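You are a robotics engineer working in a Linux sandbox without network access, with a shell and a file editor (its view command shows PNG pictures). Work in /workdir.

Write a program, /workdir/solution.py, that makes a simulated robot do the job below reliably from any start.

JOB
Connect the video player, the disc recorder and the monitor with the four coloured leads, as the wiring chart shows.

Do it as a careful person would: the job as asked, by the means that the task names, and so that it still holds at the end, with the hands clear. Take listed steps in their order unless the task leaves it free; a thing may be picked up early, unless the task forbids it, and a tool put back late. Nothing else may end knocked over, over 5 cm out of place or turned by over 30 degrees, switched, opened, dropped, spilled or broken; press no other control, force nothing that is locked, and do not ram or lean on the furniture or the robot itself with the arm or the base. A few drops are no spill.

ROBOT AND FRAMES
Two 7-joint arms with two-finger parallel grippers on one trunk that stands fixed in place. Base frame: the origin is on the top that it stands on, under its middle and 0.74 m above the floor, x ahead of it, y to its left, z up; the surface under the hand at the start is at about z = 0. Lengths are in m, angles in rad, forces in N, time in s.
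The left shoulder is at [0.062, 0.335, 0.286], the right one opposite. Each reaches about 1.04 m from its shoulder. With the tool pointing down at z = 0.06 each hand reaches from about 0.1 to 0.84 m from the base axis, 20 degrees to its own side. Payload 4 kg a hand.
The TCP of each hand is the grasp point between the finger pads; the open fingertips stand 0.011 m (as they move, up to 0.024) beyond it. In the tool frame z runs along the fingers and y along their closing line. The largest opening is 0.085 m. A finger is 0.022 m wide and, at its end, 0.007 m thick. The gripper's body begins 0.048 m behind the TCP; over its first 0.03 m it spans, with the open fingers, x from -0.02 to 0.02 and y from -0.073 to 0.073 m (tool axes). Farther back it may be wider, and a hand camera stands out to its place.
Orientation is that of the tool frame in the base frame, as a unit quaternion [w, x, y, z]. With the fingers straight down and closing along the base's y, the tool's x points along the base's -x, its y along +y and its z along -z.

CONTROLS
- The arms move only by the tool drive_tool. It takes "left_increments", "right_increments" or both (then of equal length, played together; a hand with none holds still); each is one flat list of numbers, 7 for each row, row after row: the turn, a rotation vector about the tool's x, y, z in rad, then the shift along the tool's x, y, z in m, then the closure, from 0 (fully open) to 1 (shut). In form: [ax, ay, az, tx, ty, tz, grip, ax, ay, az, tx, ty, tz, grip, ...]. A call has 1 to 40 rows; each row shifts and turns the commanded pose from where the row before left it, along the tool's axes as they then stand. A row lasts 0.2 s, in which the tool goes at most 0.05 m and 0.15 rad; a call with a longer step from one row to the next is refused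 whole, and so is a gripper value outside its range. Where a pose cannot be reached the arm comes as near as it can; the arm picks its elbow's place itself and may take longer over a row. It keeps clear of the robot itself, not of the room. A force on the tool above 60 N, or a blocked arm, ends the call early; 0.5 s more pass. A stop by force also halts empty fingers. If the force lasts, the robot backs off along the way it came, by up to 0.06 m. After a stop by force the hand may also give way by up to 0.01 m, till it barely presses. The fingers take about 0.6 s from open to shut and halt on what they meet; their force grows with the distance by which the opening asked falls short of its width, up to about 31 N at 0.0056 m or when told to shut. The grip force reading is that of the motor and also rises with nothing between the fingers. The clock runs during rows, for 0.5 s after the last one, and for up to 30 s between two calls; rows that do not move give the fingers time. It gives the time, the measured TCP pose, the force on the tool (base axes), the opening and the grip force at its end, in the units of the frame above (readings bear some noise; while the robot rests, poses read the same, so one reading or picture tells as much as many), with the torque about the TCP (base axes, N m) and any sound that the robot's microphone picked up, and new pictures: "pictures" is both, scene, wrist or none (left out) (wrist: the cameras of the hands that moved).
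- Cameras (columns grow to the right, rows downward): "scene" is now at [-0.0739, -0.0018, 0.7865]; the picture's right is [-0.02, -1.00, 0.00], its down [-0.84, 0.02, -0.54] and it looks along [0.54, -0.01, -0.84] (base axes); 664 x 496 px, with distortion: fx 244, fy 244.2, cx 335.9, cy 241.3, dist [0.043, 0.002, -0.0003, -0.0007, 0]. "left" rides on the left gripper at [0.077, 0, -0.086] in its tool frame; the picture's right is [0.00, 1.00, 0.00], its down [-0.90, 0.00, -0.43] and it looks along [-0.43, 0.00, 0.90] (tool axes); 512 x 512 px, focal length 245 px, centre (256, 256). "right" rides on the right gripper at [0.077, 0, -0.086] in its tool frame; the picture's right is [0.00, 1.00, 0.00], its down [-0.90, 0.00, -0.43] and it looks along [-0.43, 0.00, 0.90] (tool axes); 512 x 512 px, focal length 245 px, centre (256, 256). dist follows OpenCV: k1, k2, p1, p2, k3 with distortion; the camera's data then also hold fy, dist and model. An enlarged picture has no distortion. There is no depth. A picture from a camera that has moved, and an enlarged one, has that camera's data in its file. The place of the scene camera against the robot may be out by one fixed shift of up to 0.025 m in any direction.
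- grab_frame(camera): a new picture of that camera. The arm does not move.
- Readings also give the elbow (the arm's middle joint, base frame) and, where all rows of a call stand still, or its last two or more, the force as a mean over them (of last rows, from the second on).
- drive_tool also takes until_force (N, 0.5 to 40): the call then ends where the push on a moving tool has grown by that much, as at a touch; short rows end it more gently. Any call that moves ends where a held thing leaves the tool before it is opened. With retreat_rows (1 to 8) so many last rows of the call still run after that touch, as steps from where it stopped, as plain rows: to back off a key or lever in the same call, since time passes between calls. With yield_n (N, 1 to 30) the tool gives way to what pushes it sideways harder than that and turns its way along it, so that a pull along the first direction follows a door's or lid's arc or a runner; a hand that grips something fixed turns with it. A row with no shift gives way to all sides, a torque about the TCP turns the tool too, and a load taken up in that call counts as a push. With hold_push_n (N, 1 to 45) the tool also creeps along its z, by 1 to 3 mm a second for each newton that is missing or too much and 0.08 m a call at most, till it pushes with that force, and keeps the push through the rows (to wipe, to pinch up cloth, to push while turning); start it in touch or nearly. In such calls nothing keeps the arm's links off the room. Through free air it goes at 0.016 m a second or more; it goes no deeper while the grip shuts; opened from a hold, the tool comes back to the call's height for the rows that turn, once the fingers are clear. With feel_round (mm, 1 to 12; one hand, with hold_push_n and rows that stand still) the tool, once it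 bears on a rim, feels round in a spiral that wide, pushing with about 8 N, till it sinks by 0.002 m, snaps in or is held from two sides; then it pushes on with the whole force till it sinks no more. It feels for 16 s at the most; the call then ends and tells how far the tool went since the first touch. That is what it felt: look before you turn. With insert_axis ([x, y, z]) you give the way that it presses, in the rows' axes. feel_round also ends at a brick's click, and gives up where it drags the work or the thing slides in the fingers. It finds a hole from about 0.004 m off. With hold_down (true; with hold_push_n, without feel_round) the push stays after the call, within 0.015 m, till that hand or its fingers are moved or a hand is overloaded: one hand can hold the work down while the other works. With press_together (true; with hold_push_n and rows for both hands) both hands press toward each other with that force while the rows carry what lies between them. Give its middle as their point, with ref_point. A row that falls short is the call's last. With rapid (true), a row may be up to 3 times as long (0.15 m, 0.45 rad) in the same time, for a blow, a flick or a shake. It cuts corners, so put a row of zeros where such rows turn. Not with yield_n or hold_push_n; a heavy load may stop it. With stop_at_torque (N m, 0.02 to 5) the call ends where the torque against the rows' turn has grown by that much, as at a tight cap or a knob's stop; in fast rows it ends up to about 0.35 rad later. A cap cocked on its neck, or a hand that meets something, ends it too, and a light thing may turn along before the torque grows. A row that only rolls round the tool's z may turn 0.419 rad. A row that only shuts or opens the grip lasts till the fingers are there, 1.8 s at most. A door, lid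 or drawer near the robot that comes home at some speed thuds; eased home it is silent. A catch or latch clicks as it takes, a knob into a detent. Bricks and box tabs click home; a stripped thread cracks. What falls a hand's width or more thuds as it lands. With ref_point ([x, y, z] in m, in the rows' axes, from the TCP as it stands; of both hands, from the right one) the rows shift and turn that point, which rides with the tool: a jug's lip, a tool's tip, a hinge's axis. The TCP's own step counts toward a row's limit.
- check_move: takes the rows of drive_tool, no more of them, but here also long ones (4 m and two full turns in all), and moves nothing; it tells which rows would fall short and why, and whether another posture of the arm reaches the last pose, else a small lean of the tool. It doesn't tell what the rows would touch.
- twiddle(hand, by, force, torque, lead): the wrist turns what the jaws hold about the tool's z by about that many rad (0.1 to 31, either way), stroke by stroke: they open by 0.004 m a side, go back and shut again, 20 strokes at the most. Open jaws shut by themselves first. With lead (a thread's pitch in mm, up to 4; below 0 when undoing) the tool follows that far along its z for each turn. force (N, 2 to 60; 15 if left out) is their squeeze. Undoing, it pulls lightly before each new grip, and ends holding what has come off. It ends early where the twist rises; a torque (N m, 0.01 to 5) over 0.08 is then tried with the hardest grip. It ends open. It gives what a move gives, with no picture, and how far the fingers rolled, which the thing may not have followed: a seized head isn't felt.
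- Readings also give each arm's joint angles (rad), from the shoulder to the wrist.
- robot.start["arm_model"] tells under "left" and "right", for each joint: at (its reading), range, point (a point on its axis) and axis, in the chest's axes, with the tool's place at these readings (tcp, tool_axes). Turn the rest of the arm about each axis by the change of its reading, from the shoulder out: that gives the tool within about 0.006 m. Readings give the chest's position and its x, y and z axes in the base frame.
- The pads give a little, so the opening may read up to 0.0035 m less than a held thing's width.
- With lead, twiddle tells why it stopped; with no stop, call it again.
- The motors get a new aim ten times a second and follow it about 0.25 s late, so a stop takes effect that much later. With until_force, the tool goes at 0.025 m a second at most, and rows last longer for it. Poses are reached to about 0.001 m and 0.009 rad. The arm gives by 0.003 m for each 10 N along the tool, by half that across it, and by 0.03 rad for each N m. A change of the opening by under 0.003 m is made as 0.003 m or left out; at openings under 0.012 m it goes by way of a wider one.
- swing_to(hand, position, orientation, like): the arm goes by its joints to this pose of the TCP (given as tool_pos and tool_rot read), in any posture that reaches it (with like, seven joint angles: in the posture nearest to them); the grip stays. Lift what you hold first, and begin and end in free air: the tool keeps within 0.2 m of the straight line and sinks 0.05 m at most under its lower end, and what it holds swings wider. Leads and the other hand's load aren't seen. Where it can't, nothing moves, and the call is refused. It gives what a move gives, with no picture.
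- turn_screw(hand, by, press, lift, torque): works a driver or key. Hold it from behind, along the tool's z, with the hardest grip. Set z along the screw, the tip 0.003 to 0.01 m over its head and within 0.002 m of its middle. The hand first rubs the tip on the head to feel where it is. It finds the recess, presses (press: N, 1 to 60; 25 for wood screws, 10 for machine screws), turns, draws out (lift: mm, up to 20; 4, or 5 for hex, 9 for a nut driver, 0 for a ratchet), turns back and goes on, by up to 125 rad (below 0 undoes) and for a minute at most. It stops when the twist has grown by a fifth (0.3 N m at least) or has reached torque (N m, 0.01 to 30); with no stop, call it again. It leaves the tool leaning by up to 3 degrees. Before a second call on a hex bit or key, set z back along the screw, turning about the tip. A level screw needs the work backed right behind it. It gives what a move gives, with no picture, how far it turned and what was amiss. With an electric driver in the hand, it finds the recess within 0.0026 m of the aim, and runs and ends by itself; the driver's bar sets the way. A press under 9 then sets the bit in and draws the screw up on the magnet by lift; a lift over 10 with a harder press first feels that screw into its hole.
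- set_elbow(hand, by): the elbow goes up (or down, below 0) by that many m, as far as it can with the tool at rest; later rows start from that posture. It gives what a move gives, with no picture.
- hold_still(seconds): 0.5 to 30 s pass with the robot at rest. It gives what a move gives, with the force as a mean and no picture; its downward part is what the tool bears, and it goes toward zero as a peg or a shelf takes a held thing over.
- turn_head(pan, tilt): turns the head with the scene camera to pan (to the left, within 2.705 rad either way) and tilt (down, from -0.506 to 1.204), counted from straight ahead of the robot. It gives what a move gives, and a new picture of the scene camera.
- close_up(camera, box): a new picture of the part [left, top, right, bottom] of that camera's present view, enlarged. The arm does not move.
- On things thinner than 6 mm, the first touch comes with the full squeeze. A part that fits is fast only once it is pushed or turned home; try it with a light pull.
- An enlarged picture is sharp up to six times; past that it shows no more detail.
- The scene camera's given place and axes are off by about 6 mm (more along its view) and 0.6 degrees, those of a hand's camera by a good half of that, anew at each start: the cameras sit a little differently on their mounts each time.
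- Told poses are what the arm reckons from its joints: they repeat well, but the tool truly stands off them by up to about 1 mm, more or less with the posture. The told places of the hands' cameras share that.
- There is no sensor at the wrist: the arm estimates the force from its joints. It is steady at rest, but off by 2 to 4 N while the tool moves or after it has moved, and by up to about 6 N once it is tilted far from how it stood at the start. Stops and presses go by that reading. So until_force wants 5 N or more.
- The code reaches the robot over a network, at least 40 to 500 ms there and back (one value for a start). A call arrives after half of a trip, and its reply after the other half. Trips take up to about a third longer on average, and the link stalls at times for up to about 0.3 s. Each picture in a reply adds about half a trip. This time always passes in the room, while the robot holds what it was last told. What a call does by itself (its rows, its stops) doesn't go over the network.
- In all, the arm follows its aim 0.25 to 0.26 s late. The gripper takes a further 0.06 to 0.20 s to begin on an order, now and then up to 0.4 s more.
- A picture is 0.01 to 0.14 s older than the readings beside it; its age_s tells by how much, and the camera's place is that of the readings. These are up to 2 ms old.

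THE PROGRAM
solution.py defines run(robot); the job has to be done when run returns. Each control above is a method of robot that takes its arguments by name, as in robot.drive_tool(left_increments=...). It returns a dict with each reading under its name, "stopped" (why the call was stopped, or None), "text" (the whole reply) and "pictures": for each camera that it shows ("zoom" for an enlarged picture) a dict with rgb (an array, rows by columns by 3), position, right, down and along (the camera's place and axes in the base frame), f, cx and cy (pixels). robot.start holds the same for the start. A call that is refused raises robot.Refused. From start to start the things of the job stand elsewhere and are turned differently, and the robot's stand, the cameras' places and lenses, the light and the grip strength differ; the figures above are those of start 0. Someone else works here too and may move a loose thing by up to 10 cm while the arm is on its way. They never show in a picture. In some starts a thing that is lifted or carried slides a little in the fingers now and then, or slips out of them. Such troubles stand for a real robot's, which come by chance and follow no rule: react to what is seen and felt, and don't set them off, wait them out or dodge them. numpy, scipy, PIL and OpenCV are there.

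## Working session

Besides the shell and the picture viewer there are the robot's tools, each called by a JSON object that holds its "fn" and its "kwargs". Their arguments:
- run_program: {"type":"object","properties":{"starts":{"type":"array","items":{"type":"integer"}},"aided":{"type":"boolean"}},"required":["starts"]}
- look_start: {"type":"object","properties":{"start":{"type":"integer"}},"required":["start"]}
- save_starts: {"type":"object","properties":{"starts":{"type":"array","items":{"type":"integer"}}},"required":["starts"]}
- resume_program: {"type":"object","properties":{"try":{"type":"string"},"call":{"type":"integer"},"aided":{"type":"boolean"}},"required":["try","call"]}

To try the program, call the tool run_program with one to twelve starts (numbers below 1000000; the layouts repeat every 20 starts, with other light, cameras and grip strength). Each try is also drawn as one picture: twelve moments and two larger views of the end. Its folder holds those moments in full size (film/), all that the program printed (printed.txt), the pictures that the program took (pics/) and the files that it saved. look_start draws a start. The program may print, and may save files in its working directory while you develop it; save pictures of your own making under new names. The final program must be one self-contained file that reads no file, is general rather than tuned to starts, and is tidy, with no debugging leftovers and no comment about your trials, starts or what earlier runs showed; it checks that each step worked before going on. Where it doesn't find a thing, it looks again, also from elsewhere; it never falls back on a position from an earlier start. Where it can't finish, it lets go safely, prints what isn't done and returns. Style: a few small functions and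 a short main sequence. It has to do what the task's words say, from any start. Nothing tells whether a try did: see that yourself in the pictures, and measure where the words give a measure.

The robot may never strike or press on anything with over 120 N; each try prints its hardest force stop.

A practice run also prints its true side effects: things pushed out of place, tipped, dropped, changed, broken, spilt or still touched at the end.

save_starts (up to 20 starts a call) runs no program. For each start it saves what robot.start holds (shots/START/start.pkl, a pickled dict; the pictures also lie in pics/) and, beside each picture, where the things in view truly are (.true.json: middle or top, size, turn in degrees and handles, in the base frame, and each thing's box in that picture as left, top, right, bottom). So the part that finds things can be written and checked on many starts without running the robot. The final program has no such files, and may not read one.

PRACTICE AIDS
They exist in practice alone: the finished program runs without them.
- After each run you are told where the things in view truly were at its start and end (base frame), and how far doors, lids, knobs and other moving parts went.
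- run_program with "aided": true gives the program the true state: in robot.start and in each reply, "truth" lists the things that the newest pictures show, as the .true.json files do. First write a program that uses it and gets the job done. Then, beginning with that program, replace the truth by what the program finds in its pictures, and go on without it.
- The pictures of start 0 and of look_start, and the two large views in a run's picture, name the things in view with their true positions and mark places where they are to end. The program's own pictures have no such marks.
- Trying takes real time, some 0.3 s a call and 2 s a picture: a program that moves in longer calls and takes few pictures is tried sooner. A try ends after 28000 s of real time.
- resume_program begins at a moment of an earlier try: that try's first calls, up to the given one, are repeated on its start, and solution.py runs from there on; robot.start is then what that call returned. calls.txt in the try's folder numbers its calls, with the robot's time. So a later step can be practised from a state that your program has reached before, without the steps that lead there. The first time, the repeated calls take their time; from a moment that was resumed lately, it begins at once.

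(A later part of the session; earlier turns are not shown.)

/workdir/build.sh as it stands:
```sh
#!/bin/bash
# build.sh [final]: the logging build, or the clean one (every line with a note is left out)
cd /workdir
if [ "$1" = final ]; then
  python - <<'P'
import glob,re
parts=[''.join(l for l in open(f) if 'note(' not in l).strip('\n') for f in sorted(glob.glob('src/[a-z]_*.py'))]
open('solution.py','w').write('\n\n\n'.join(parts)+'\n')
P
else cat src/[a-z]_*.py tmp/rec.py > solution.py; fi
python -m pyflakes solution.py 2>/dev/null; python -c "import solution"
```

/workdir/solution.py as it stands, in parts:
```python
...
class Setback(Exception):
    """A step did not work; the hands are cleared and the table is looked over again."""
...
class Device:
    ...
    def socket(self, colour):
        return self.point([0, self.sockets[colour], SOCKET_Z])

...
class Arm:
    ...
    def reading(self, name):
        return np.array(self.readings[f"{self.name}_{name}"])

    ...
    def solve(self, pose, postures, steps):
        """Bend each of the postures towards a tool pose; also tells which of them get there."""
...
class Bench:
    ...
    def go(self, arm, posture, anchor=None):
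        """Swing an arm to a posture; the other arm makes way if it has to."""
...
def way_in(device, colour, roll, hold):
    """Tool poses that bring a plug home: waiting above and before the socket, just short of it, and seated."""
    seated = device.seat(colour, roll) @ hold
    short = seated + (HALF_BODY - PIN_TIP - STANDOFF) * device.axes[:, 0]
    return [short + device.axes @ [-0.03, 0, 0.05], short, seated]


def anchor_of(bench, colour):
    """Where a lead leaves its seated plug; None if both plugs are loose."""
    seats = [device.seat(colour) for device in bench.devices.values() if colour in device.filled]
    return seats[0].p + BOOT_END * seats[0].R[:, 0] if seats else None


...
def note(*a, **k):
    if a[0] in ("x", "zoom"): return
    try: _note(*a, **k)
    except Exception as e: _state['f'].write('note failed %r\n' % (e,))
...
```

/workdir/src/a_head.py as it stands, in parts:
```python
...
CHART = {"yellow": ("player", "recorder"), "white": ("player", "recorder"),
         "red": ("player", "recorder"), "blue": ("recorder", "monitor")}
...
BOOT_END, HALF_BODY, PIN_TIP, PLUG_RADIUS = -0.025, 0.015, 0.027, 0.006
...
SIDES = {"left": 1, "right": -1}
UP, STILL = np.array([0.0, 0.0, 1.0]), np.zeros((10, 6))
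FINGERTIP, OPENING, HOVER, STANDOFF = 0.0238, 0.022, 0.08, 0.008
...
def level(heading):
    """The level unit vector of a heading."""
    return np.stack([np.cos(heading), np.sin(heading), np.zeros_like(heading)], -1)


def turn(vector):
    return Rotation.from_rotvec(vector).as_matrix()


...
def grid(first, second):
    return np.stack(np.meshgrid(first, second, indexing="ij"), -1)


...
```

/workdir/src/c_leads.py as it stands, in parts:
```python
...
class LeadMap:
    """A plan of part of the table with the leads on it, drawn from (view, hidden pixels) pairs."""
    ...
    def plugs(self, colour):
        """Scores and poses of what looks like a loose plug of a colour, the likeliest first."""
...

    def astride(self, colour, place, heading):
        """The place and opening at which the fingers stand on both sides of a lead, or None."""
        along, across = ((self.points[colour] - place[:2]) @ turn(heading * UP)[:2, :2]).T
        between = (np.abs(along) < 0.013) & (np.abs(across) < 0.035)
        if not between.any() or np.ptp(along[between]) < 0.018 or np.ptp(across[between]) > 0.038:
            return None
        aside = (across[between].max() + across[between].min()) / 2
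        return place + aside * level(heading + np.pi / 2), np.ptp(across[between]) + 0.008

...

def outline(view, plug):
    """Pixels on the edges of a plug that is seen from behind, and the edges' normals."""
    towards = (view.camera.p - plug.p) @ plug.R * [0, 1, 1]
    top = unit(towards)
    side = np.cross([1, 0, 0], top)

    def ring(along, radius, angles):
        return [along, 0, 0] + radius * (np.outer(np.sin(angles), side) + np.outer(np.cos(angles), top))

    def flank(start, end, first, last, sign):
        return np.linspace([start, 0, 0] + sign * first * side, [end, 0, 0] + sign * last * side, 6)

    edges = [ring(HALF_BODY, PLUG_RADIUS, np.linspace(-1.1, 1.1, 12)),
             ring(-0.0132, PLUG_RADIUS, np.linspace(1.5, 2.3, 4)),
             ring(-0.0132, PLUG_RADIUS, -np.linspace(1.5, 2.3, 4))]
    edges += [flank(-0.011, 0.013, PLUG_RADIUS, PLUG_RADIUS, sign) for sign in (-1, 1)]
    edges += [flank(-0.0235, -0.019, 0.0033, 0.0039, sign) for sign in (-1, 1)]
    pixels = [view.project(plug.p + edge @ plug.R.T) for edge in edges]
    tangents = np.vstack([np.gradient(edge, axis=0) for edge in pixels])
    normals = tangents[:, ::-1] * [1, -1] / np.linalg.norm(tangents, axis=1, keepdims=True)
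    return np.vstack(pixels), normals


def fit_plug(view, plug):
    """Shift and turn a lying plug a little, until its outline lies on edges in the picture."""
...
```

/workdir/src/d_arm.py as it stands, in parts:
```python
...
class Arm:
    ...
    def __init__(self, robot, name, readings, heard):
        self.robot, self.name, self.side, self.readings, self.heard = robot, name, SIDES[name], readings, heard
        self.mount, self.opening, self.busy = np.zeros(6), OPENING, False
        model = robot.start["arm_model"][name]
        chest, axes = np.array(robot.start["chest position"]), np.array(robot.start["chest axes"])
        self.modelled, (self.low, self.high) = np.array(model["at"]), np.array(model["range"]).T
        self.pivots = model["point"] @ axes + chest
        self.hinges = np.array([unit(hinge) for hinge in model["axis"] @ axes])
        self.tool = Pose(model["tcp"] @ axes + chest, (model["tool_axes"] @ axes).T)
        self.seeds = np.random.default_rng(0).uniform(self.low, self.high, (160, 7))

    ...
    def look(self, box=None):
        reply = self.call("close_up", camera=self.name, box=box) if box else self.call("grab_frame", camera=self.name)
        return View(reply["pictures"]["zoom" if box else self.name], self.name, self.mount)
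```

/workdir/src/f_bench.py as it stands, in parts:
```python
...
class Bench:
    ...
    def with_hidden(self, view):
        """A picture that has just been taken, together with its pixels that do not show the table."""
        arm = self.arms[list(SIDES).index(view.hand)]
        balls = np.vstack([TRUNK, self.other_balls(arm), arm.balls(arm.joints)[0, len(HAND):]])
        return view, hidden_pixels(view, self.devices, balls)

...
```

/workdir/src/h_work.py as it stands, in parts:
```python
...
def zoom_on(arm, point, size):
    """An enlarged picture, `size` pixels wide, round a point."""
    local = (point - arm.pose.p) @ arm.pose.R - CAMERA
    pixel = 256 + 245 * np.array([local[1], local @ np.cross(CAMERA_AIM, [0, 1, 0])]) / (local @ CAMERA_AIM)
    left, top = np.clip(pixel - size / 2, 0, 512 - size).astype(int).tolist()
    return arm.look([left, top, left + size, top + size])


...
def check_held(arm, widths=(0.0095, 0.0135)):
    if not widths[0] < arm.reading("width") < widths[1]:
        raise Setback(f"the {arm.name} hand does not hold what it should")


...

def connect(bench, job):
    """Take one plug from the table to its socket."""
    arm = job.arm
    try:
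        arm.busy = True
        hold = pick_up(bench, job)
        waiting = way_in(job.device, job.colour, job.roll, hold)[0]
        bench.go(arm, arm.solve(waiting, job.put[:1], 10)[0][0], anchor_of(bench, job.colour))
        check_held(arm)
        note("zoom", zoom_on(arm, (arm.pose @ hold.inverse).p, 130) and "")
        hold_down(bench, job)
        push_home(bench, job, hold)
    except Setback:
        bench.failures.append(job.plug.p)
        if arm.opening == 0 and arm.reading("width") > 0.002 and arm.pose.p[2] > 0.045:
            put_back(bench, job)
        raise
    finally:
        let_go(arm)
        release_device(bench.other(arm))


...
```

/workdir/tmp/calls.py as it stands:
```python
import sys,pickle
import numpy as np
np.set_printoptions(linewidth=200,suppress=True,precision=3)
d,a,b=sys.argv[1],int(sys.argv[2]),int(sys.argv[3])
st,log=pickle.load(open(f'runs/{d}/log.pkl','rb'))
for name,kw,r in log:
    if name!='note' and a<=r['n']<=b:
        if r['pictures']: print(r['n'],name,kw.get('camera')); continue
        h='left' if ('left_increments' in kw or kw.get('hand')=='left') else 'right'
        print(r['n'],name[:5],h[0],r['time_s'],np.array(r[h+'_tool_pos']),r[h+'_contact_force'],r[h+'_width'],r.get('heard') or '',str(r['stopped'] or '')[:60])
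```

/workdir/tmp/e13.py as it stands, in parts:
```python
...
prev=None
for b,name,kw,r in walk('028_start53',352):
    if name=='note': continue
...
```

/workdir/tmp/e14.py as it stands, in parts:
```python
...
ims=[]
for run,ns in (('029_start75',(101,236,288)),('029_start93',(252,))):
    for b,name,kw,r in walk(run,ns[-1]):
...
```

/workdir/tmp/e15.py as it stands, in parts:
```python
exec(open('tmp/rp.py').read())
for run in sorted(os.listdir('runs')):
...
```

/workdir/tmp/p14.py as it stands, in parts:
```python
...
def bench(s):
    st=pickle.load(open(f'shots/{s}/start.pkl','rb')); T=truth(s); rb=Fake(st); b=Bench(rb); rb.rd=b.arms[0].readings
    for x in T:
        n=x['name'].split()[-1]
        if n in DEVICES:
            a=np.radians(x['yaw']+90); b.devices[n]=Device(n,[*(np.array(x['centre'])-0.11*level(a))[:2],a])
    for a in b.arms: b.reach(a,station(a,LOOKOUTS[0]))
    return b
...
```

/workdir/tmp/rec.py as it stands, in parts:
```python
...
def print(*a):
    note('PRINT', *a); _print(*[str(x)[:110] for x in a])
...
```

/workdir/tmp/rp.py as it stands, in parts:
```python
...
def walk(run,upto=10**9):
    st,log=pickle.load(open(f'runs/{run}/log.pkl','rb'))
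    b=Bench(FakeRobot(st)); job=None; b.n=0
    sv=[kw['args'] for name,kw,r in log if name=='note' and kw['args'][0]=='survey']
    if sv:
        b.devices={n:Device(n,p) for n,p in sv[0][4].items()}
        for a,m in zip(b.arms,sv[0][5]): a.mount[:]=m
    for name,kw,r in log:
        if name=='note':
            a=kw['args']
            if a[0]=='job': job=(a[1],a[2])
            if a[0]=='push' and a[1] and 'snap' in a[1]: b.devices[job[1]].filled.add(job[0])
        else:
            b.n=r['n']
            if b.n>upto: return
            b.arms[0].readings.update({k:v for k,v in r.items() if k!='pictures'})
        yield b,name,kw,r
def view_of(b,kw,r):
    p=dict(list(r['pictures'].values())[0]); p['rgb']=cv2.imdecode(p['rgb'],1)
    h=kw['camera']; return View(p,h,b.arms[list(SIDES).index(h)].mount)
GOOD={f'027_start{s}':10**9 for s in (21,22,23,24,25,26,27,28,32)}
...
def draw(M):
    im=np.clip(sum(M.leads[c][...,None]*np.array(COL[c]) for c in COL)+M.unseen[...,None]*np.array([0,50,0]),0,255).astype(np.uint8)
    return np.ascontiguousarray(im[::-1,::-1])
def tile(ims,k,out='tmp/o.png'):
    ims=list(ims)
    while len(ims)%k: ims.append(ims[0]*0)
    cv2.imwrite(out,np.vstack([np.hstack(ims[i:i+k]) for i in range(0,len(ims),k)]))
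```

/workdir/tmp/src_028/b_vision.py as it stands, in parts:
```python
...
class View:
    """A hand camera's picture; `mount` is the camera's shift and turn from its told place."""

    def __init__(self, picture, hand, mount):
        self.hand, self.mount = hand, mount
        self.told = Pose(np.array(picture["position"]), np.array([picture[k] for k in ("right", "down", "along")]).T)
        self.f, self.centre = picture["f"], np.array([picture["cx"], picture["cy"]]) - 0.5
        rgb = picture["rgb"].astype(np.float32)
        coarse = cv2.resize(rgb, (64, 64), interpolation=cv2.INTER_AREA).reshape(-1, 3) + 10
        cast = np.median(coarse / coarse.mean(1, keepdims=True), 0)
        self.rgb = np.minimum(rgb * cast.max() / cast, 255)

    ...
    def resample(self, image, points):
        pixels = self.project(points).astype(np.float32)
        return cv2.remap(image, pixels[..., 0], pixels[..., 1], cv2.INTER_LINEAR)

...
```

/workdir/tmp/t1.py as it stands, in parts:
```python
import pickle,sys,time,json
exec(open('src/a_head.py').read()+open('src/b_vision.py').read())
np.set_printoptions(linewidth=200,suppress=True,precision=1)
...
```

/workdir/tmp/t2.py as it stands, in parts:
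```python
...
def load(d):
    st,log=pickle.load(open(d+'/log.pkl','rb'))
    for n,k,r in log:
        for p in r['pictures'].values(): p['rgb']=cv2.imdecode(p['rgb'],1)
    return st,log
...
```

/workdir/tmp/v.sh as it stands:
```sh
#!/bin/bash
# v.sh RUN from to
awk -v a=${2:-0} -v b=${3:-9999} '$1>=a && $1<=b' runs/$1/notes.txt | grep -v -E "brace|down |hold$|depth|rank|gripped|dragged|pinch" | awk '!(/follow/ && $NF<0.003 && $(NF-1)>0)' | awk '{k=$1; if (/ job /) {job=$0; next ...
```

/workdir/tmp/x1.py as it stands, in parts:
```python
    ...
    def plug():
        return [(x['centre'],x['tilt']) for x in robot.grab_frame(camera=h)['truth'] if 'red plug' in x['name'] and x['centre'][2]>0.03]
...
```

```bash
cd /workdir && python - <<'E'
def sub(p,a,b):
    s=open(p).read(); assert s.count(a)==1,(p,a); open(p,'w').write(s.replace(a,b))
s=open('src/c_leads.py').read(); i=s.index('    def astride('); j=s.index('def outline(')
s=s[:i]+'''    def around(self, colour, place, heading):
        """The points of a lead, along and across a heading from a place."""
        return ((self.points[colour] - place[:2]) @ turn(heading * UP)[:2, :2]).T

    def astride(self, colour, place, heading):
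        """The place and opening at which the fingers stand on both sides of a lead, or None."""
        along, across = self.around(colour, place, heading)
        between = (np.abs(along) < 0.013) & (np.abs(across) < 0.035)
        if not between.any() or np.ptp(along[between]) < 0.018 or np.ptp(across[between]) > 0.038:
            return None
        aside = (across[between].max() + across[between].min()) / 2
        return place + aside * level(heading + np.pi / 2), np.ptp(across[between]) + 0.008

    def finger_room(self, colour, place, heading, opening=OPENING, glare=0.0):
        """The gap from the open fingertips astride a lead, and from all between them, to the other leads."""
        room = 0.05
        for other in set(CHART) - {colour}:
            along, across = np.abs(self.around(other, place, heading))
            gap = np.maximum(along - 0.011, across - opening / 2 - 0.007)
            room = gap[across >= glare * (other == "white")].min(initial=room)
        return room

    def plug_room(self, colour, plug):
        """The fingers' room at a plug; white on its body is only glare, unless it runs on beyond the pin."""
        along, across = self.around("white", plug.p, plug.heading)
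        runs_on = np.any((np.abs(along - PIN_TIP - 0.01) < 0.005) & (np.abs(across) < 0.02))
        return self.finger_room(colour, plug.p, plug.heading, glare=0.0 if runs_on else PLUG_RADIUS)


'''+s[j:]
open('src/c_leads.py','w').write(s)
sub('src/b_vision.py','''    """A hand camera's picture; `mount` is the camera's shift and turn from its told place."""

    def __init__(self, picture, hand, mount):''','''    """A hand camera's picture; `mount` is the camera's shift and turn from its told place, `white` its top level."""

    def __init__(self, picture, hand, mount, white):''')
sub('src/b_vision.py','rgb = picture["rgb"].astype(np.float32)\n','rgb = picture["rgb"].astype(np.float32) * float(255 / white)\n')
sub('src/d_arm.py','self.mount, self.opening, self.busy = np.zeros(6), OPENING, False','self.mount, self.white, self.opening, self.busy = np.zeros(6), 190, OPENING, False')
sub('src/d_arm.py','''        return View(reply["pictures"]["zoom" if box else self.name], self.name, self.mount)
''','''        picture = reply["pictures"]["zoom" if box else self.name]
        self.white = max(self.white, np.percentile(picture["rgb"], 99.9))
        return View(picture, self.name, self.mount, self.white)
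''')
sub('tmp/rp.py',"""    h=kw['camera']; return View(p,h,b.arms[list(SIDES).index(h)].mount)""","""    h=kw['camera']; a=b.arms[list(SIDES).index(h)]; return View(p,h,a.mount,a.white)""")
sub('tmp/rp.py',"""            if b.n>upto: return
""","""            if b.n>upto: return
            if r['pictures'] and b.n<60:
                a=b.arms[list(SIDES).index(kw['camera'])]; a.white=max(a.white,np.percentile(cv2.imdecode(list(r['pictures'].values())[0]['rgb'],1),99.9))
""")
E
cat > tmp/e16.py <<'E'
"""all hover pictures: plug found? room old vs new"""
exec(open('tmp/rp.py').read())
GOOD.update({'028_start53':364,'029_start93':260,'027_start30':300})
ims=[];tot=0
for run in sorted(os.listdir('runs')):
    if not run.startswith(tuple(sys.argv[1:])): continue
    want=False
    for b,name,kw,r in walk(run,GOOD.get(run,10**9)):
        if name=='note' and kw['args'][0]=='job': place=np.append(kw['args'][7],0.006); col=kw['args'][1]; hd=np.radians(kw['args'][8]); want=True
        if name=='note' and kw['args'][0]=='drag': want=False
        if name=='close_up' and want:
            want=False; tot+=1
            v=view_of(b,kw,r); M=LeadMap([b.with_hidden(v)],place,(0.07,0.07),0.0005)
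            near=[(s,p) for s,p in M.plugs(col) if np.linalg.norm(p.p-place)<0.025 and p.R[:,0]@level(hd)>0.85]
            show=not near or near[0][0]<1.05
            if near:
                p=fit_plug(v,near[0][1]); new=M.plug_room(col,p)
                L=np.abs(np.hstack([M.around(o,p.p,p.heading) for o in CHART if o!=col]).T); old=(L[L[:,1]>=0.006]-[0.011,0.018]).max(1).min(initial=0.05)
                show|=(new<-0.001)!=(old<-0.001)
            if show:
                print(run,b.n,col,near and (round(float(near[0][0]),2),round(old,4),round(new,4)),int(b.arms[0].white),int(b.arms[1].white))
                cells=M.corner+grid(*[np.arange(0,0.14,0.0005)]*2); rgb=v.resample(v.rgb,np.insert(cells,2,0.006,-1))[:280,:280]
                im=np.vstack([rgb.astype(np.uint8)[::-1,::-1,::-1],draw(M)[:280,:280]]); cv2.putText(im,f'{run[1:3]}_{run[9:]} {b.n}',(5,20),0,0.6,(0,255,0),2); ims.append(im)
print(tot)
if ims: tile(ims,5,f'tmp/o_{sys.argv[1]}.png')
E
(python tmp/e16.py 028 > tmp/a.txt 2>&1 &); python tmp/e16.py 029; sleep 15; cat tmp/a.txt
```

```text
029_start93 252 blue (1.4, np.float64(0.0136), np.float64(-0.011)) 244 252
107
028_start34 50 red [] 255 255
028_start34 211 red [] 255 255
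028_start36 29 red [] 255 255
028_start38 28 red [] 255 250
028_start38 276 yellow [] 255 250
028_start38 322 yellow [] 255 250
112
```

```bash
cd /workdir && cat > tmp/e17.py <<'E'
import pickle,os,numpy as np
np.set_printoptions(precision=1,suppress=True)
A=[];B=[]
for run in sorted(os.listdir('runs')):
    if not run.startswith(('027','028','029')): continue
    st,log=pickle.load(open(f'runs/{run}/log.pkl','rb'))
    for name,kw,r in log:
        if name=='swing_to':
            h=kw['hand']; F=np.array(r[h+'_contact_force']); held=0.0095<r[h+'_width']<0.0135
            (A if held else B).append(np.linalg.norm(F))
            if np.linalg.norm(F)>7 and run not in ('027_start20','027_start29','027_start30') and not (run=='029_start93' and r['n']>275): print(run,r['n'],h,held,F,str(r['stopped'])[:30])
print(len(A),np.percentile(A,[50,90,99]),len(B),np.percentile(B,[50,90,99]))
E
python tmp/e17.py; grep -c "caught on" runs/02[89]*/notes.txt | grep -v ":0"
```

```text
028_start53 366 left False [ -2.2 -13.3   0.1] stopped (left hand): the arm w
029_start93 259 left True [ 5.3 25.6 -8.5] None
029_start93 272 left False [  1.  -15.6 -30.4] None
441 [1.9 3.3 5.4] 3373 [1.8 3.1 4.6]
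runs/029_start69/notes.txt:1
runs/029_start93/notes.txt:4
```

```bash
cd /workdir && python - <<'E'
def sub(p,a,b):
    s=open(p).read(); assert s.count(a)==1,(p,a); open(p,'w').write(s.replace(a,b))
sub('src/h_work.py','''def connect(bench, job):
''','''def carry(bench, job, hold):
    """Swing the held plug to where it waits above and before its socket."""
    arm, waiting = job.arm, way_in(job.device, job.colour, job.roll, hold)[0]
    bench.go(arm, arm.solve(waiting, job.put[:1], 10)[0][0], anchor_of(bench, job.colour))
    check_held(arm)
    note("zoom", zoom_on(arm, (arm.pose @ hold.inverse).p, 130) and "")
    if np.linalg.norm(arm.reading("contact_force")) > 12:
        raise Setback(f"the {job.colour} lead is caught on something")


def connect(bench, job):
''')
sub('src/h_work.py','''        waiting = way_in(job.device, job.colour, job.roll, hold)[0]
        bench.go(arm, arm.solve(waiting, job.put[:1], 10)[0][0], anchor_of(bench, job.colour))
        check_held(arm)
        note("zoom", zoom_on(arm, (arm.pose @ hold.inverse).p, 130) and "")
        hold_down''','''        carry(bench, job, hold)
        hold_down''')
E
bash build.sh final; python tmp/lint.py | tail -4; awk 'length>120{print FILENAME": "FNR": "length}' solution.py; bash build.sh; sed -n '/^def connect(/,/^# ---/p' solution.py; cp solution.py tmp/sol_030.py
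```

```text
Arm unused methods []
Bench unused methods []
119 functions; longest [(21, 'likeness'), (21, 'outline'), (23, 'pull_clear'), (24, 'drops_for'), (25, 'plan_drag'), (28, 'spot_socket')]
no doc ['__init__', '__init__', '__init__', 'call', 'look', '__init__', 'run']
def connect(bench, job):
    """Take one plug from the table to its socket."""
    arm = job.arm
    try:
        arm.busy = True
        hold = pick_up(bench, job)
        carry(bench, job, hold)
        hold_down(bench, job)
        push_home(bench, job, hold)
    except Setback:
        bench.failures.append(job.plug.p)
        if arm.opening == 0 and arm.reading("width") > 0.002 and arm.pose.p[2] > 0.045:
            put_back(bench, job)
        raise
    finally:
        let_go(arm)
        release_device(bench.other(arm))


# ---------------------------------------------------------------- the job
```

{"fn": "run_program", "kwargs": {"starts": [133,153,123,124,126,127,128,131,132,136,137,139]}}

```text
start 133: the program ran to its end; ended at 749 s after 358 calls; force stops 0; side effects: none; picture: runs/030_start133/film.png
truly, at the start (base frame, m): yellow lead middle [0.302, 0.054, 0.003]; yellow plug middle [0.292, 0.276, 0.006], turned 2.0 degrees; yellow plug middle [0.307, -0.169, 0.006], turned -179.0 degrees; white lead middle [0.253, 0.059, 0.003]; white plug middle [0.237, 0.281, 0.006], turned 4.0 degrees; white plug middle [0.266, -0.164, 0.006], turned -177.0 degrees; red lead middle [0.155, -0.004, 0.003]; red plug middle [0.118, 0.216, 0.006], turned 11.0 degrees; red plug middle [0.189, -0.224, 0.006], turned -172.0 degrees; blue lead middle [0.14, -0.211, 0.003]; blue plug middle [0.159, 0.011, 0.006], turned -174.0 degrees; video monitor middle [0.426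, -0.453, 0.117], turned -96.0 degrees; disc recorder middle [0.468, -0.18, 0.055], turned -90.0 degrees; video player middle [0.459, 0.177, 0.05], turned -82.0 degrees; leaflet middle [0.734, -0.1, 0.133], turned 90.0 degrees
truly, at the end (base frame, m): yellow lead middle [0.234, 0.009, 0.021]; yellow plug middle [0.344, 0.12, 0.042], turned -80.0 degrees; yellow plug middle [0.346, -0.076, 0.042], turned -93.0 degrees; white lead middle [0.236, -0.033, 0.022]; white plug middle [0.352, 0.07, 0.042], turned -78.0 degrees; white plug middle [0.346, -0.126, 0.042], turned -93.0 degrees; red lead middle [0.271, -0.125, 0.048]; red plug middle [0.359, 0.021, 0.042], turned -79.0 degrees; red plug middle [0.346, -0.176, 0.042], turned 100.0 degrees; blue lead middle [0.235, -0.313, 0.022]; blue plug middle [0.346, -0.241, 0.042], turned 90.0 degrees; blue plug middle [0.312, -0.37, 0.042], turned 83.0 degrees; video monitor middle [0.426, -0.453, 0.117], turned -96.0 degrees; video player middle [0.459, 0.177, 0.05], turned -82.0 degrees; disc recorder middle [0.468, -0.18, 0.055], turned -90.0 degrees
Setback: there is no room for the fingers at the blue plug
Setback: the recorder's blue socket is not before the plug

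start 153: the program ran to its end; ended at 873 s after 374 calls; force stops 0; side effects: none; picture: runs/030_start153/film.png
truly, at the start (base frame, m): yellow lead middle [0.302, 0.054, 0.003]; yellow plug middle [0.292, 0.276, 0.006], turned 2.0 degrees; yellow plug middle [0.307, -0.169, 0.006], turned -179.0 degrees; white lead middle [0.253, 0.059, 0.003]; white plug middle [0.237, 0.281, 0.006], turned 4.0 degrees; white plug middle [0.266, -0.164, 0.006], turned -177.0 degrees; red lead middle [0.155, -0.004, 0.003]; red plug middle [0.118, 0.216, 0.006], turned 11.0 degrees; red plug middle [0.189, -0.224, 0.006], turned -172.0 degrees; blue lead middle [0.14, -0.211, 0.003]; blue plug middle [0.159, 0.011, 0.006], turned -174.0 degrees; blue plug middle [0.119, -0.433, 0.006], turned 172.0 degrees; video monitor middle [0.426, -0.453, 0.117], turned -96.0 degrees; disc recorder middle [0.468, -0.18, 0.055], turned -90.0 degrees; video player middle [0.459, 0.177, 0.05], turned -82.0 degrees
truly, at the end (base frame, m): yellow lead middle [0.233, 0.012, 0.021]; yellow plug middle [0.344, 0.12, 0.042], turned -80.0 degrees; yellow plug middle [0.346, -0.076, 0.042], turned -91.0 degrees; white lead middle [0.236, -0.031, 0.023]; white plug middle [0.351, 0.07, 0.042], turned -77.0 degrees; white plug middle [0.346, -0.126, 0.042], turned -93.0 degrees; red lead middle [0.267, -0.124, 0.037]; red plug middle [0.359, 0.021, 0.042], turned 96.0 degrees; red plug middle [0.346, -0.176, 0.042], turned -107.0 degrees; blue lead middle [0.236, -0.312, 0.023]; blue plug middle [0.346, -0.241, 0.042], turned 90.0 degrees; blue plug middle [0.312, -0.37, 0.042], turned 84.0 degrees; video monitor middle [0.426, -0.453, 0.117], turned -96.0 degrees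; disc recorder middle [0.468, -0.18, 0.055], turned -90.0 degrees; video player middle [0.459, 0.177, 0.05], turned -82.0 degrees
Setback: there is no room for the fingers at the blue plug
Setback: the recorder's blue socket is not before the plug

start 123: the program ran to its end; ended at 513 s after 265 calls; force stops 0; side effects: none; picture: runs/030_start123/film.png
truly, at the start (base frame, m): yellow lead middle [0.381, 0.233, 0.003]; yellow plug middle [0.397, 0.456, 0.006], turned -4.0 degrees; yellow plug middle [0.36, 0.011, 0.006], turned 175.0 degrees; white lead middle [0.279, 0.053, 0.003]; white plug middle [0.249, 0.273, 0.006], turned 8.0 degrees; white plug middle [0.305, -0.169, 0.006], turned -173.0 degrees; red lead middle [0.25, 0.137, 0.003]; red plug middle [0.214, 0.357, 0.006], turned 10.0 degrees; red plug middle [0.282, -0.084, 0.006], turned -172.0 degrees; blue lead middle [0.183, 0.006, 0.003]; blue plug middle [0.182, 0.229, 0.006], turned 0.0 degrees; blue plug middle [0.18, -0.217, 0.006], turned 179.0 degrees; disc recorder middle [0.565, 0.026, 0.055], turned -88.0 degrees; video player middle [0.568, 0.372, 0.05], turned -83.0 degrees; video monitor middle [0.504, -0.25, 0.117], turned -98.0 degrees
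truly, at the end (base frame, m): yellow lead middle [0.338, 0.216, 0.022]; yellow plug middle [0.451, 0.318, 0.042], turned 96.0 degrees; yellow plug middle [0.44, 0.126, 0.042], turned 77.0 degrees; white lead middle [0.338, 0.165, 0.021]; white plug middle [0.457, 0.268, 0.042], turned -61.0 degrees; white plug middle [0.442, 0.076, 0.042], turned 141.0 degrees; red lead middle [0.341, 0.122, 0.023]; red plug middle [0.463, 0.219, 0.042], turned -81.0 degrees; red plug middle [0.444, 0.026, 0.042], turned -89.0 degrees; blue lead middle [0.304, -0.084, 0.022]; blue plug middle [0.446, -0.039, 0.042], turned -87.0 degrees; blue plug middle [0.395, -0.162, 0.042], turned -100.0 degrees; video monitor middle [0.505, -0.25, 0.117], turned -99.0 degrees; video player middle [0.568, 0.372, 0.05], turned -83.0 degrees

start 124: the program ran to its end; ended at 512 s after 242 calls; force stops 0; side effects: none; picture: runs/030_start124/film.png
truly, at the start (base frame, m): yellow lead middle [0.332, 0.111, 0.003]; yellow plug middle [0.274, 0.326, 0.006], turned 15.0 degrees; yellow plug middle [0.385, -0.105, 0.006], turned -166.0 degrees; white lead middle [0.248, 0.073, 0.003]; white plug middle [0.234, 0.296, 0.006], turned 4.0 degrees; white plug middle [0.257, -0.15, 0.006], turned -178.0 degrees; red lead middle [0.272, -0.001, 0.003]; red plug middle [0.263, 0.222, 0.006], turned 3.0 degrees; red plug middle [0.278, -0.224, 0.006], turned -179.0 degrees; blue lead middle [0.179, 0.05, 0.003]; blue plug middle [0.188, 0.273, 0.006], turned -2.0 degrees; blue plug middle [0.165, -0.173, 0.006], turned 176.0 degrees; video monitor middle [0.501, -0.349, 0.117], turned -100.0 degrees; disc recorder middle [0.535, -0.075, 0.055], turned -90.0 degrees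; video player middle [0.522, 0.268, 0.05], turned -94.0 degrees
truly, at the end (base frame, m): yellow lead middle [0.296, 0.134, 0.021]; yellow plug middle [0.398, 0.236, 0.042], turned 81.0 degrees; yellow plug middle [0.413, 0.03, 0.042], turned -91.0 degrees; white lead middle [0.294, 0.082, 0.022]; white plug middle [0.395, 0.186, 0.042], turned -92.0 degrees; white plug middle [0.413, -0.02, 0.042], turned -90.0 degrees; red lead middle [0.293, 0.031, 0.021]; red plug middle [0.391, 0.136, 0.042], turned 84.0 degrees; red plug middle [0.413, -0.07, 0.042], turned -91.0 degrees; blue lead middle [0.286, -0.188, 0.021]; blue plug middle [0.413, -0.135, 0.042], turned -89.0 degrees; blue plug middle [0.393, -0.26, 0.042], turned 82.0 degrees; video monitor middle [0.502, -0.349, 0.117], turned -100.0 degrees; video player middle [0.522, 0.268, 0.05], turned -94.0 degrees; disc recorder middle [0.535, -0.075, 0.055], turned -90.0 degrees

start 126: the program ran to its end; ended at 614 s after 322 calls; force stops 0; side effects: none; picture: runs/030_start126/film.png
truly, at the start (base frame, m): yellow lead middle [0.355, 0.061, 0.003]; yellow plug middle [0.391, 0.281, 0.006], turned -9.0 degrees; yellow plug middle [0.32, -0.16, 0.006], turned 174.0 degrees; white lead middle [0.4, 0.104, 0.003]; white plug middle [0.437, 0.323, 0.006], turned -10.0 degrees; white plug middle [0.358, -0.116, 0.006], turned 169.0 degrees; red lead middle [0.299, -0.003, 0.003]; red plug middle [0.317, 0.219, 0.006], turned -2.0 degrees; red plug middle [0.272, -0.225, 0.006], turned 173.0 degrees; blue lead middle [0.268, -0.026, 0.003]; blue plug middle [0.207, 0.188, 0.006], turned 16.0 degrees; blue plug middle [0.327, -0.24, 0.006], turned -162.0 degrees; disc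 recorder middle [0.569, -0.078, 0.055], turned -90.0 degrees; video monitor middle [0.578, -0.338, 0.117], turned -91.0 degrees; video player middle [0.582, 0.263, 0.05], turned -92.0 degrees
truly, at the end (base frame, m): yellow lead middle [0.35, 0.107, 0.02]; yellow plug middle [0.459, 0.228, 0.042], turned 86.0 degrees; yellow plug middle [0.447, 0.027, 0.042], turned -106.0 degrees; white lead middle [0.342, 0.086, 0.02]; white plug middle [0.457, 0.178, 0.042], turned -91.0 degrees; white plug middle [0.447, -0.023, 0.042], turned -92.0 degrees; red lead middle [0.347, 0.042, 0.023]; red plug middle [0.455, 0.128, 0.042], turned 79.0 degrees; red plug middle [0.447, -0.073, 0.042], turned -92.0 degrees; blue lead middle [0.335, -0.205, 0.021]; blue plug middle [0.448, -0.138, 0.042], turned -86.0 degrees; blue plug middle [0.458, -0.265, 0.042], turned 90.0 degrees; video monitor middle [0.578, -0.337, 0.117], turned -91.0 degrees; video player middle [0.582, 0.263, 0.05], turned -92.0 degrees
Setback: the monitor's blue socket is not before the plug
Setback: there is no room for the fingers at the blue plug

start 127: the program ran to its end; ended at 506 s after 248 calls; force stops 0; side effects: none; picture: runs/030_start127/film.png
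truly, at the start (base frame, m): yellow lead middle [0.369, 0.057, 0.003]; yellow plug middle [0.356, 0.28, 0.006], turned 3.0 degrees; yellow plug middle [0.377, -0.165, 0.006], turned -178.0 degrees; white lead middle [0.416, 0.173, 0.003]; white plug middle [0.404, 0.396, 0.006], turned 3.0 degrees; white plug middle [0.424, -0.05, 0.006], turned -178.0 degrees; red lead middle [0.319, -0.055, 0.003]; red plug middle [0.296, 0.166, 0.006], turned 7.0 degrees; red plug middle [0.339, -0.278, 0.006], turned -175.0 degrees; blue lead middle [0.174, -0.041, 0.003]; blue plug middle [0.221, 0.177, 0.006], turned -12.0 degrees; blue plug middle [0.124, -0.258, 0.006], turned 167.0 degrees; video player middle [0.557, 0.264, 0.05], turned -88.0 degrees; disc recorder middle [0.577, -0.075, 0.055], turned -87.0 degrees; video monitor middle [0.578, -0.35, 0.117], turned -92.0 degrees
truly, at the end (base frame, m): yellow lead middle [0.333, 0.115, 0.02]; yellow plug middle [0.437, 0.22, 0.042], turned 90.0 degrees; yellow plug middle [0.45, 0.024, 0.042], turned 129.0 degrees; white lead middle [0.339, 0.071, 0.019]; white plug middle [0.438, 0.171, 0.042], turned 92.0 degrees; white plug middle [0.453, -0.025, 0.042], turned 92.0 degrees; red lead middle [0.336, 0.017, 0.022]; red plug middle [0.44, 0.12, 0.042], turned -85.0 degrees; red plug middle [0.455, -0.075, 0.042], turned -87.0 degrees; blue lead middle [0.342, -0.211, 0.021]; blue plug middle [0.458, -0.14, 0.042], turned 96.0 degrees; blue plug middle [0.459, -0.275, 0.042], turned 90.0 degrees; video monitor middle [0.578, -0.35, 0.117], turned -92.0 degrees; video player middle [0.557, 0.264, 0.05], turned -88.0 degrees

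start 128: the program ran to its end; ended at 632 s after 317 calls; force stops 0; side effects: none; picture: runs/030_start128/film.png
truly, at the start (base frame, m): yellow lead middle [0.373, 0.23, 0.003]; yellow plug middle [0.351, 0.452, 0.006], turned 6.0 degrees; yellow plug middle [0.389, 0.008, 0.006], turned -176.0 degrees; white lead middle [0.235, 0.047, 0.004]; white plug middle [0.269, 0.267, 0.006], turned -5.0 degrees; white plug middle [0.195, -0.172, 0.006], turned 170.0 degrees; red lead middle [0.247, 0.117, 0.003]; red plug middle [0.245, 0.34, 0.006], turned 1.0 degrees; red plug middle [0.25, -0.106, 0.006], turned 179.0 degrees; blue lead middle [0.151, 0.053, 0.003]; blue plug middle [0.188, 0.273, 0.006], turned -9.0 degrees; blue plug middle [0.111, -0.166, 0.006], turned 169.0 degrees; video player middle [0.539, 0.311, 0.05], turned -90.0 degrees; video monitor middle [0.463, -0.323, 0.117], turned -114.0 degrees; disc recorder middle [0.53, -0.028, 0.055], turned -92.0 degrees
truly, at the end (base frame, m): yellow lead middle [0.303, 0.179, 0.02]; yellow plug middle [0.417, 0.271, 0.042], turned 89.0 degrees; yellow plug middle [0.412, 0.081, 0.042], turned 99.0 degrees; white lead middle [0.303, 0.116, 0.024]; white plug middle [0.417, 0.221, 0.042], turned 88.0 degrees; white plug middle [0.41, 0.031, 0.042], turned -91.0 degrees; red lead middle [0.301, 0.084, 0.023]; red plug middle [0.418, 0.171, 0.042], turned -89.0 degrees; red plug middle [0.408, -0.019, 0.042], turned -93.0 degrees; blue lead middle [0.277, -0.119, 0.022]; blue plug middle [0.406, -0.084, 0.042], turned -91.0 degrees; blue plug middle [0.379, -0.21, 0.042], turned -117.0 degrees; video monitor middle [0.463, -0.323, 0.117], turned -114.0 degrees; video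 player middle [0.539, 0.311, 0.05], turned -90.0 degrees
Setback: there is no room for the fingers at the white plug

start 131: the program ran to its end; ended at 657 s after 336 calls; force stops 0; side effects: none; picture: runs/030_start131/film.png
truly, at the start (base frame, m): yellow lead middle [0.406, 0.099, 0.003]; yellow plug middle [0.403, 0.322, 0.006], turned 1.0 degrees; yellow plug middle [0.405, -0.124, 0.006], turned 180.0 degrees; white lead middle [0.33, 0.041, 0.003]; white plug middle [0.359, 0.262, 0.006], turned -7.0 degrees; white plug middle [0.297, -0.179, 0.006], turned 171.0 degrees; red lead middle [0.287, 0.148, 0.003]; red plug middle [0.296, 0.371, 0.006], turned -2.0 degrees; red plug middle [0.273, -0.074, 0.006], turned 173.0 degrees; blue lead middle [0.27, -0.073, 0.003]; blue plug middle [0.254, 0.149, 0.006], turned 4.0 degrees; blue plug middle [0.281, -0.296, 0.006], turned -177.0 degrees; video monitor middle [0.507, -0.375, 0.117], turned -120.0 degrees; disc recorder middle [0.563, -0.073, 0.055], turned -89.0 degrees; video player middle [0.553, 0.272, 0.05], turned -86.0 degrees
truly, at the end (base frame, m): yellow lead middle [0.327, 0.11, 0.029]; yellow plug middle [0.434, 0.224, 0.042], turned -86.0 degrees; yellow plug middle [0.439, 0.03, 0.042], turned -89.0 degrees; white lead middle [0.327, 0.072, 0.021]; white plug middle [0.437, 0.174, 0.042], turned 75.0 degrees; white plug middle [0.44, -0.02, 0.042], turned -90.0 degrees; red lead middle [0.329, 0.029, 0.024]; red plug middle [0.441, 0.124, 0.042], turned 92.0 degrees; red plug middle [0.441, -0.07, 0.042], turned -90.0 degrees; blue lead middle [0.322, -0.179, 0.022]; blue plug middle [0.442, -0.135, 0.042], turned -89.0 degrees; blue plug middle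 [0.435, -0.254, 0.042], turned -123.0 degrees; video monitor middle [0.507, -0.375, 0.117], turned -120.0 degrees; video player middle [0.553, 0.272, 0.05], turned -86.0 degrees
Setback: there is no room for the fingers at the red plug
Setback: there is no room for the fingers at the blue plug
Setback: there is no room for the fingers at the blue plug

start 132: the program ran to its end; ended at 485 s after 235 calls; force stops 0; side effects: none; picture: runs/030_start132/film.png
truly, at the start (base frame, m): yellow lead middle [0.38, 0.094, 0.003]; yellow plug middle [0.363, 0.316, 0.006], turned 4.0 degrees; yellow plug middle [0.392, -0.129, 0.006], turned -176.0 degrees; white lead middle [0.31, -0.004, 0.003]; white plug middle [0.341, 0.214, 0.006], turned -1.0 degrees; white plug middle [0.278, -0.223, 0.006], turned 173.0 degrees; red lead middle [0.344, 0.014, 0.003]; red plug middle [0.286, 0.229, 0.006], turned 7.0 degrees; red plug middle [0.402, -0.201, 0.006], turned -164.0 degrees; blue lead middle [0.193, -0.074, 0.003]; blue plug middle [0.221, 0.147, 0.006], turned -7.0 degrees; blue plug middle [0.161, -0.295, 0.006], turned 171.0 degrees; video player middle [0.559, 0.275, 0.05], turned -91.0 degrees; disc recorder middle [0.585, -0.075, 0.055], turned -90.0 degrees; video monitor middle [0.583, -0.354, 0.117], turned -90.0 degrees
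truly, at the end (base frame, m): yellow lead middle [0.34, 0.128, 0.022]; yellow plug middle [0.436, 0.237, 0.042], turned 86.0 degrees; yellow plug middle [0.463, 0.03, 0.042], turned -92.0 degrees; white lead middle [0.341, 0.074, 0.021]; white plug middle [0.435, 0.187, 0.042], turned -89.0 degrees; white plug middle [0.463, -0.02, 0.042], turned -91.0 degrees; red lead middle [0.342, 0.042, 0.021]; red plug middle [0.434, 0.138, 0.042], turned 88.0 degrees; red plug middle [0.463, -0.07, 0.042], turned -127.0 degrees; blue lead middle [0.346, -0.211, 0.022]; blue plug middle [0.463, -0.135, 0.042], turned -90.0 degrees; blue plug middle [0.461, -0.285, 0.042], turned -93.0 degrees; video monitor middle [0.583, -0.354, 0.117], turned -90.0 degrees; video player middle [0.559, 0.275, 0.05], turned -91.0 degrees

start 136: the program ran to its end; ended at 493 s after 252 calls; force stops 0; side effects: none; picture: runs/030_start136/film.png
truly, at the start (base frame, m): yellow lead middle [0.415, 0.016, 0.003]; yellow plug middle [0.412, 0.239, 0.006], turned 1.0 degrees; yellow plug middle [0.413, -0.207, 0.006], turned 180.0 degrees; white lead middle [0.326, -0.013, 0.003]; white plug middle [0.338, 0.21, 0.006], turned -3.0 degrees; white plug middle [0.309, -0.235, 0.006], turned 176.0 degrees; red lead middle [0.285, 0.027, 0.003]; red plug middle [0.29, 0.25, 0.006], turned -1.0 degrees; red plug middle [0.276, -0.196, 0.006], turned 177.0 degrees; blue lead middle [0.221, -0.101, 0.003]; blue plug middle [0.235, 0.121, 0.006], turned -4.0 degrees; blue plug middle [0.203, -0.324, 0.006], turned 175.0 degrees; video monitor middle [0.547, -0.388, 0.117], turned -90.0 degrees; video player middle [0.552, 0.214, 0.05], turned -91.0 degrees; disc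 recorder middle [0.579, -0.128, 0.055], turned -92.0 degrees
truly, at the end (base frame, m): yellow lead middle [0.335, 0.065, 0.024]; yellow plug middle [0.429, 0.176, 0.042], turned -93.0 degrees; yellow plug middle [0.461, -0.019, 0.042], turned -92.0 degrees; white lead middle [0.334, 0.034, 0.022]; white plug middle [0.428, 0.126, 0.042], turned -93.0 degrees; white plug middle [0.459, -0.069, 0.042], turned -138.0 degrees; red lead middle [0.331, -0.025, 0.022]; red plug middle [0.428, 0.076, 0.042], turned -77.0 degrees; red plug middle [0.458, -0.119, 0.042], turned -92.0 degrees; blue lead middle [0.325, -0.244, 0.021]; blue plug middle [0.455, -0.184, 0.042], turned -80.0 degrees; blue plug middle [0.427, -0.317, 0.042], turned 91.0 degrees; video monitor middle [0.548, -0.388, 0.117], turned -90.0 degrees; video player middle [0.552, 0.214, 0.05], turned -91.0 degrees

start 137: the program ran to its end; ended at 644 s after 321 calls; force stops 0; side effects: none; picture: runs/030_start137/film.png
truly, at the start (base frame, m): yellow lead middle [0.366, 0.158, 0.004]; yellow plug middle [0.351, 0.38, 0.006], turned 180.0 degrees; yellow plug middle [0.385, -0.064, 0.006], turned 3.0 degrees; white lead middle [0.357, 0.069, 0.003]; white plug middle [0.37, 0.29, 0.006], turned 0.0 degrees; white plug middle [0.339, -0.153, 0.006], turned 176.0 degrees; red lead middle [0.269, 0.025, 0.008]; red plug middle [0.262, 0.248, 0.006], turned 2.0 degrees; red plug middle [0.258, -0.199, 0.006], turned 179.0 degrees; blue lead middle [0.264, -0.086, 0.003]; blue plug middle [0.229, 0.131, 0.006], turned 0.0 degrees; blue plug middle [0.325, -0.298, 0.006], turned -169.0 degrees; video player middle [0.552, 0.315, 0.05], turned -94.0 degrees; disc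 recorder middle [0.585, -0.025, 0.055], turned -90.0 degrees; video monitor middle [0.568, -0.302, 0.117], turned -101.0 degrees
truly, at the end (base frame, m): yellow lead middle [0.337, 0.174, 0.021]; yellow plug middle [0.427, 0.283, 0.042], turned 84.0 degrees; yellow plug middle [0.463, 0.08, 0.042], turned -95.0 degrees; white lead middle [0.335, 0.129, 0.022]; white plug middle [0.424, 0.234, 0.042], turned -94.0 degrees; white plug middle [0.463, 0.03, 0.042], turned -92.0 degrees; red lead middle [0.332, 0.077, 0.027]; red plug middle [0.42, 0.184, 0.042], turned -94.0 degrees; red plug middle [0.463, -0.02, 0.042], turned -90.0 degrees; blue lead middle [0.344, -0.146, 0.023]; blue plug middle [0.463, -0.085, 0.042], turned -90.0 degrees; blue plug middle [0.461, -0.21, 0.042], turned -103.0 degrees; video monitor middle [0.568, -0.302, 0.117], turned -101.0 degrees; video player middle [0.552, 0.315, 0.05], turned -94.0 degrees
Setback: the right arm has no clear way
Setback: there is no room for the fingers at the blue plug

start 139: the program ran to its end; ended at 614 s after 304 calls; force stops 0; side effects: none; picture: runs/030_start139/film.png
truly, at the start (base frame, m): yellow lead middle [0.403, 0.127, 0.003]; yellow plug middle [0.412, 0.35, 0.006], turned -2.0 degrees; yellow plug middle [0.39, -0.095, 0.006], turned 177.0 degrees; white lead middle [0.357, 0.215, 0.003]; white plug middle [0.364, 0.437, 0.006], turned -2.0 degrees; white plug middle [0.345, -0.008, 0.006], turned 177.0 degrees; red lead middle [0.247, -0.005, 0.003]; red plug middle [0.233, 0.217, 0.006], turned 4.0 degrees; red plug middle [0.257, -0.228, 0.006], turned -178.0 degrees; blue lead middle [0.325, -0.029, 0.003]; blue plug middle [0.307, 0.193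, 0.006], turned 5.0 degrees; blue plug middle [0.339, -0.251, 0.006], turned -177.0 degrees; video monitor middle [0.539, -0.304, 0.117], turned -101.0 degrees; disc recorder middle [0.585, -0.025, 0.055], turned -90.0 degrees; video player middle [0.582, 0.322, 0.05], turned -88.0 degrees
truly, at the end (base frame, m): yellow lead middle [0.35, 0.179, 0.023]; yellow plug middle [0.461, 0.279, 0.042], turned -88.0 degrees; yellow plug middle [0.463, 0.08, 0.042], turned -91.0 degrees; white lead middle [0.354, 0.14, 0.021]; white plug middle [0.463, 0.229, 0.042], turned 90.0 degrees; white plug middle [0.463, 0.03, 0.042], turned -91.0 degrees; red lead middle [0.352, 0.078, 0.022]; red plug middle [0.464, 0.179, 0.042], turned -87.0 degrees; red plug middle [0.463, -0.02, 0.042], turned 100.0 degrees; blue lead middle [0.332, -0.137, 0.022]; blue plug middle [0.463, -0.085, 0.042], turned -90.0 degrees; blue plug middle [0.434, -0.212, 0.042], turned 80.0 degrees; video monitor middle [0.54, -0.305, 0.117], turned -101.0 degrees; video player middle [0.582, 0.322, 0.05], turned -88.0 degrees
```

```bash
cd /workdir; for r in 133 153 126 137; do echo "== $r"; tmp/v.sh 030_start$r 0 999 140 | grep -B4 -A1 -E "not before|no clear" | grep -v "^--" | grep -v follow | cut -c1-130; done; grep -h standoff runs/0{28,29,30}*/notes.txt | awk '{for(i=1;i<=NF;i++) if($i=="standoff") print $(i+1)}' | sort -n | head -20 | tr '\n' ' '
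```

```text
== 133
 271 t=570.7 drag blue left 0.0721 plug [0.206 -0.0286] 57 at [0.172 -0.126] 135 0.150 [0.0000 -0.120] 0.0000
 287 t=615.5 job blue recorder left -1.750 0.200 -0.250 [0.194 -0.135] 34 0.500
 290 t=625.4 hover [0.189 -0.139] 34 0.0060
 303 t=648.7 standoff -0.397 [-0.0079 -0.0021 0.0000]
 312 t=666.3 PRINT Setback: the recorder's blue socket is not before the plug
== 153
 271 t=626.5 drag blue left 0.0659 plug [0.206 -0.0289] 57 at [0.171 -0.126] 135 0.150 [0.0000 -0.120] 0.0000
 287 t=673.8 job blue recorder left -1.539 0.200 -0.250 [0.186 -0.137] 40 0.600
 290 t=684.8 hover [0.185 -0.138] 38 0.0131
 303 t=711.2 standoff -0.0000 [0.0101 0.0020 0.0000]
 312 t=731.3 PRINT Setback: the recorder's blue socket is not before the plug
== 126
 170 t=329.7 hover [0.326 -0.237] -78 0.0500
 184 t=356.5 standoff 0.147 [0.0000 0.0002 0.0000]
 186 t=374.8 push None [0.0032 0.0042 0.0002] [-8.570 0.300 -2.030]
 190 t=378.4 standoff -0.155 [0.0048 0.0005 0.0000]
 198 t=391.2 PRINT Setback: the monitor's blue socket is not before the plug
== 137
 232 t=462.4 standoff 0.499 [0.0000 -0.0000 0.0000]
 234 t=469.0 push None [0.0093 0.0005 -0.0002] [-14 0.210 2.100]
 240 t=481.5 push None None [-1.060 0.270 0.270]
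 242 t=492.0 push None None [-4.910 -1.800 2.360]
 249 t=510.8 PRINT Setback: the right arm has no clear way
 261 t=531.0 job blue recorder right -3.093 0.200 0.0000 [0.416 -0.0131] 17 0.200
-0.397 -0.155 -0.0000 0.0375 0.127 0.137 0.147 0.156 0.176 0.192 0.207 0.217 0.221 0.225 0.249 0.250 0.255 0.256 0.274 0.277 
```

```bash
cd /workdir && python tmp/calls.py 030_start137 230 250; cat > tmp/mp.py <<'E'
"""mp.py run:n,n run:n ... -> tmp/o.png"""
import sys,pickle,cv2,numpy as np
ims=[]
for a in sys.argv[1:]:
    run,ns=a.split(':'); ns=[int(x) for x in ns.split(',')]
    st,log=pickle.load(open(f'runs/{run}/log.pkl','rb'))
    for name,kw,r in log:
        if name!='note' and r['n'] in ns and r['pictures']:
            im=cv2.resize(cv2.imdecode(list(r['pictures'].values())[0]['rgb'],1)[...,::-1].copy(),(340,340),interpolation=cv2.INTER_AREA)
            cv2.putText(im,f"{run[9:]} {r['n']}",(5,330),0,0.6,(0,255,0),2); ims.append(im)
while len(ims)%4: ims.append(ims[0]*0)
cv2.imwrite('tmp/o.png',np.vstack([np.hstack(ims[i:i+4]) for i in range(0,len(ims),4)]))
E
python tmp/mp.py 030_start133:290,294,298,297,299,303 030_start153:303 030_start126:174,177,178,184,187,188,190 030_start137:232,235,239
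```

```text
230 drive l 460.6 [ 0.535 -0.076  0.135] [-5.7, 4.9, 24.7] 0.0  
231 drive r 462.4 [ 0.427 -0.085  0.064] [-2.3, -1.0, 1.3] 0.012  
232 close_up right
233 drive r 463.7 [ 0.431 -0.086  0.064] [-2.4, -0.9, 0.3] 0.012  
234 drive r 469.0 [ 0.448 -0.086  0.063] [-2.0, -0.5, 1.1] 0.012  stopped in row 10 (right hand): it sank and bears again, or 
235 close_up right
236 drive r 470.3 [ 0.448 -0.086  0.063] [-1.4, -0.5, 0.9] 0.0224  
237 drive r 472.1 [ 0.414 -0.085  0.057] [-0.9, 0.3, 0.4] 0.0224  
238 drive r 473.4 [ 0.414 -0.085  0.057] [-1.2, 0.1, 0.3] 0.0057  
239 close_up right
240 drive r 481.5 [ 0.418 -0.085  0.057] [-24.0, -3.8, 9.6] 0.0044  
241 drive r 484.1 [ 0.414 -0.085  0.057] [-1.4, -2.1, 2.0] 0.0031  
242 drive r 492.0 [ 0.42  -0.085  0.057] [-27.4, -2.7, 14.2] 0.0039  
243 drive r 494.6 [ 0.415 -0.085  0.057] [-3.0, -0.7, 2.9] 0.0031  
244 drive r 496.1 [ 0.386 -0.085  0.057] [-2.2, -0.3, 0.5] 0.0029  
245 drive r 497.4 [ 0.386 -0.085  0.106] [-2.5, -0.2, -0.4] 0.0029  
246 drive l 498.7 [ 0.535 -0.076  0.178] [0.5, -0.5, 0.8] 0.0221  
247 swing l 504.3 [0.505 0.267 0.406] [-0.1, 0.8, -0.3] 0.0221  
248 swing l 507.4 [0.248 0.581 0.434] [-0.5, 0.3, 1.2] 0.0221  
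249 drive r 510.8 [ 0.386 -0.085  0.106] [-2.2, -0.3, -0.3] 0.0216  
250 swing r 514.2 [ 0.232 -0.214  0.286] [-0.1, -1.1, 0.6] 0.0216  
```

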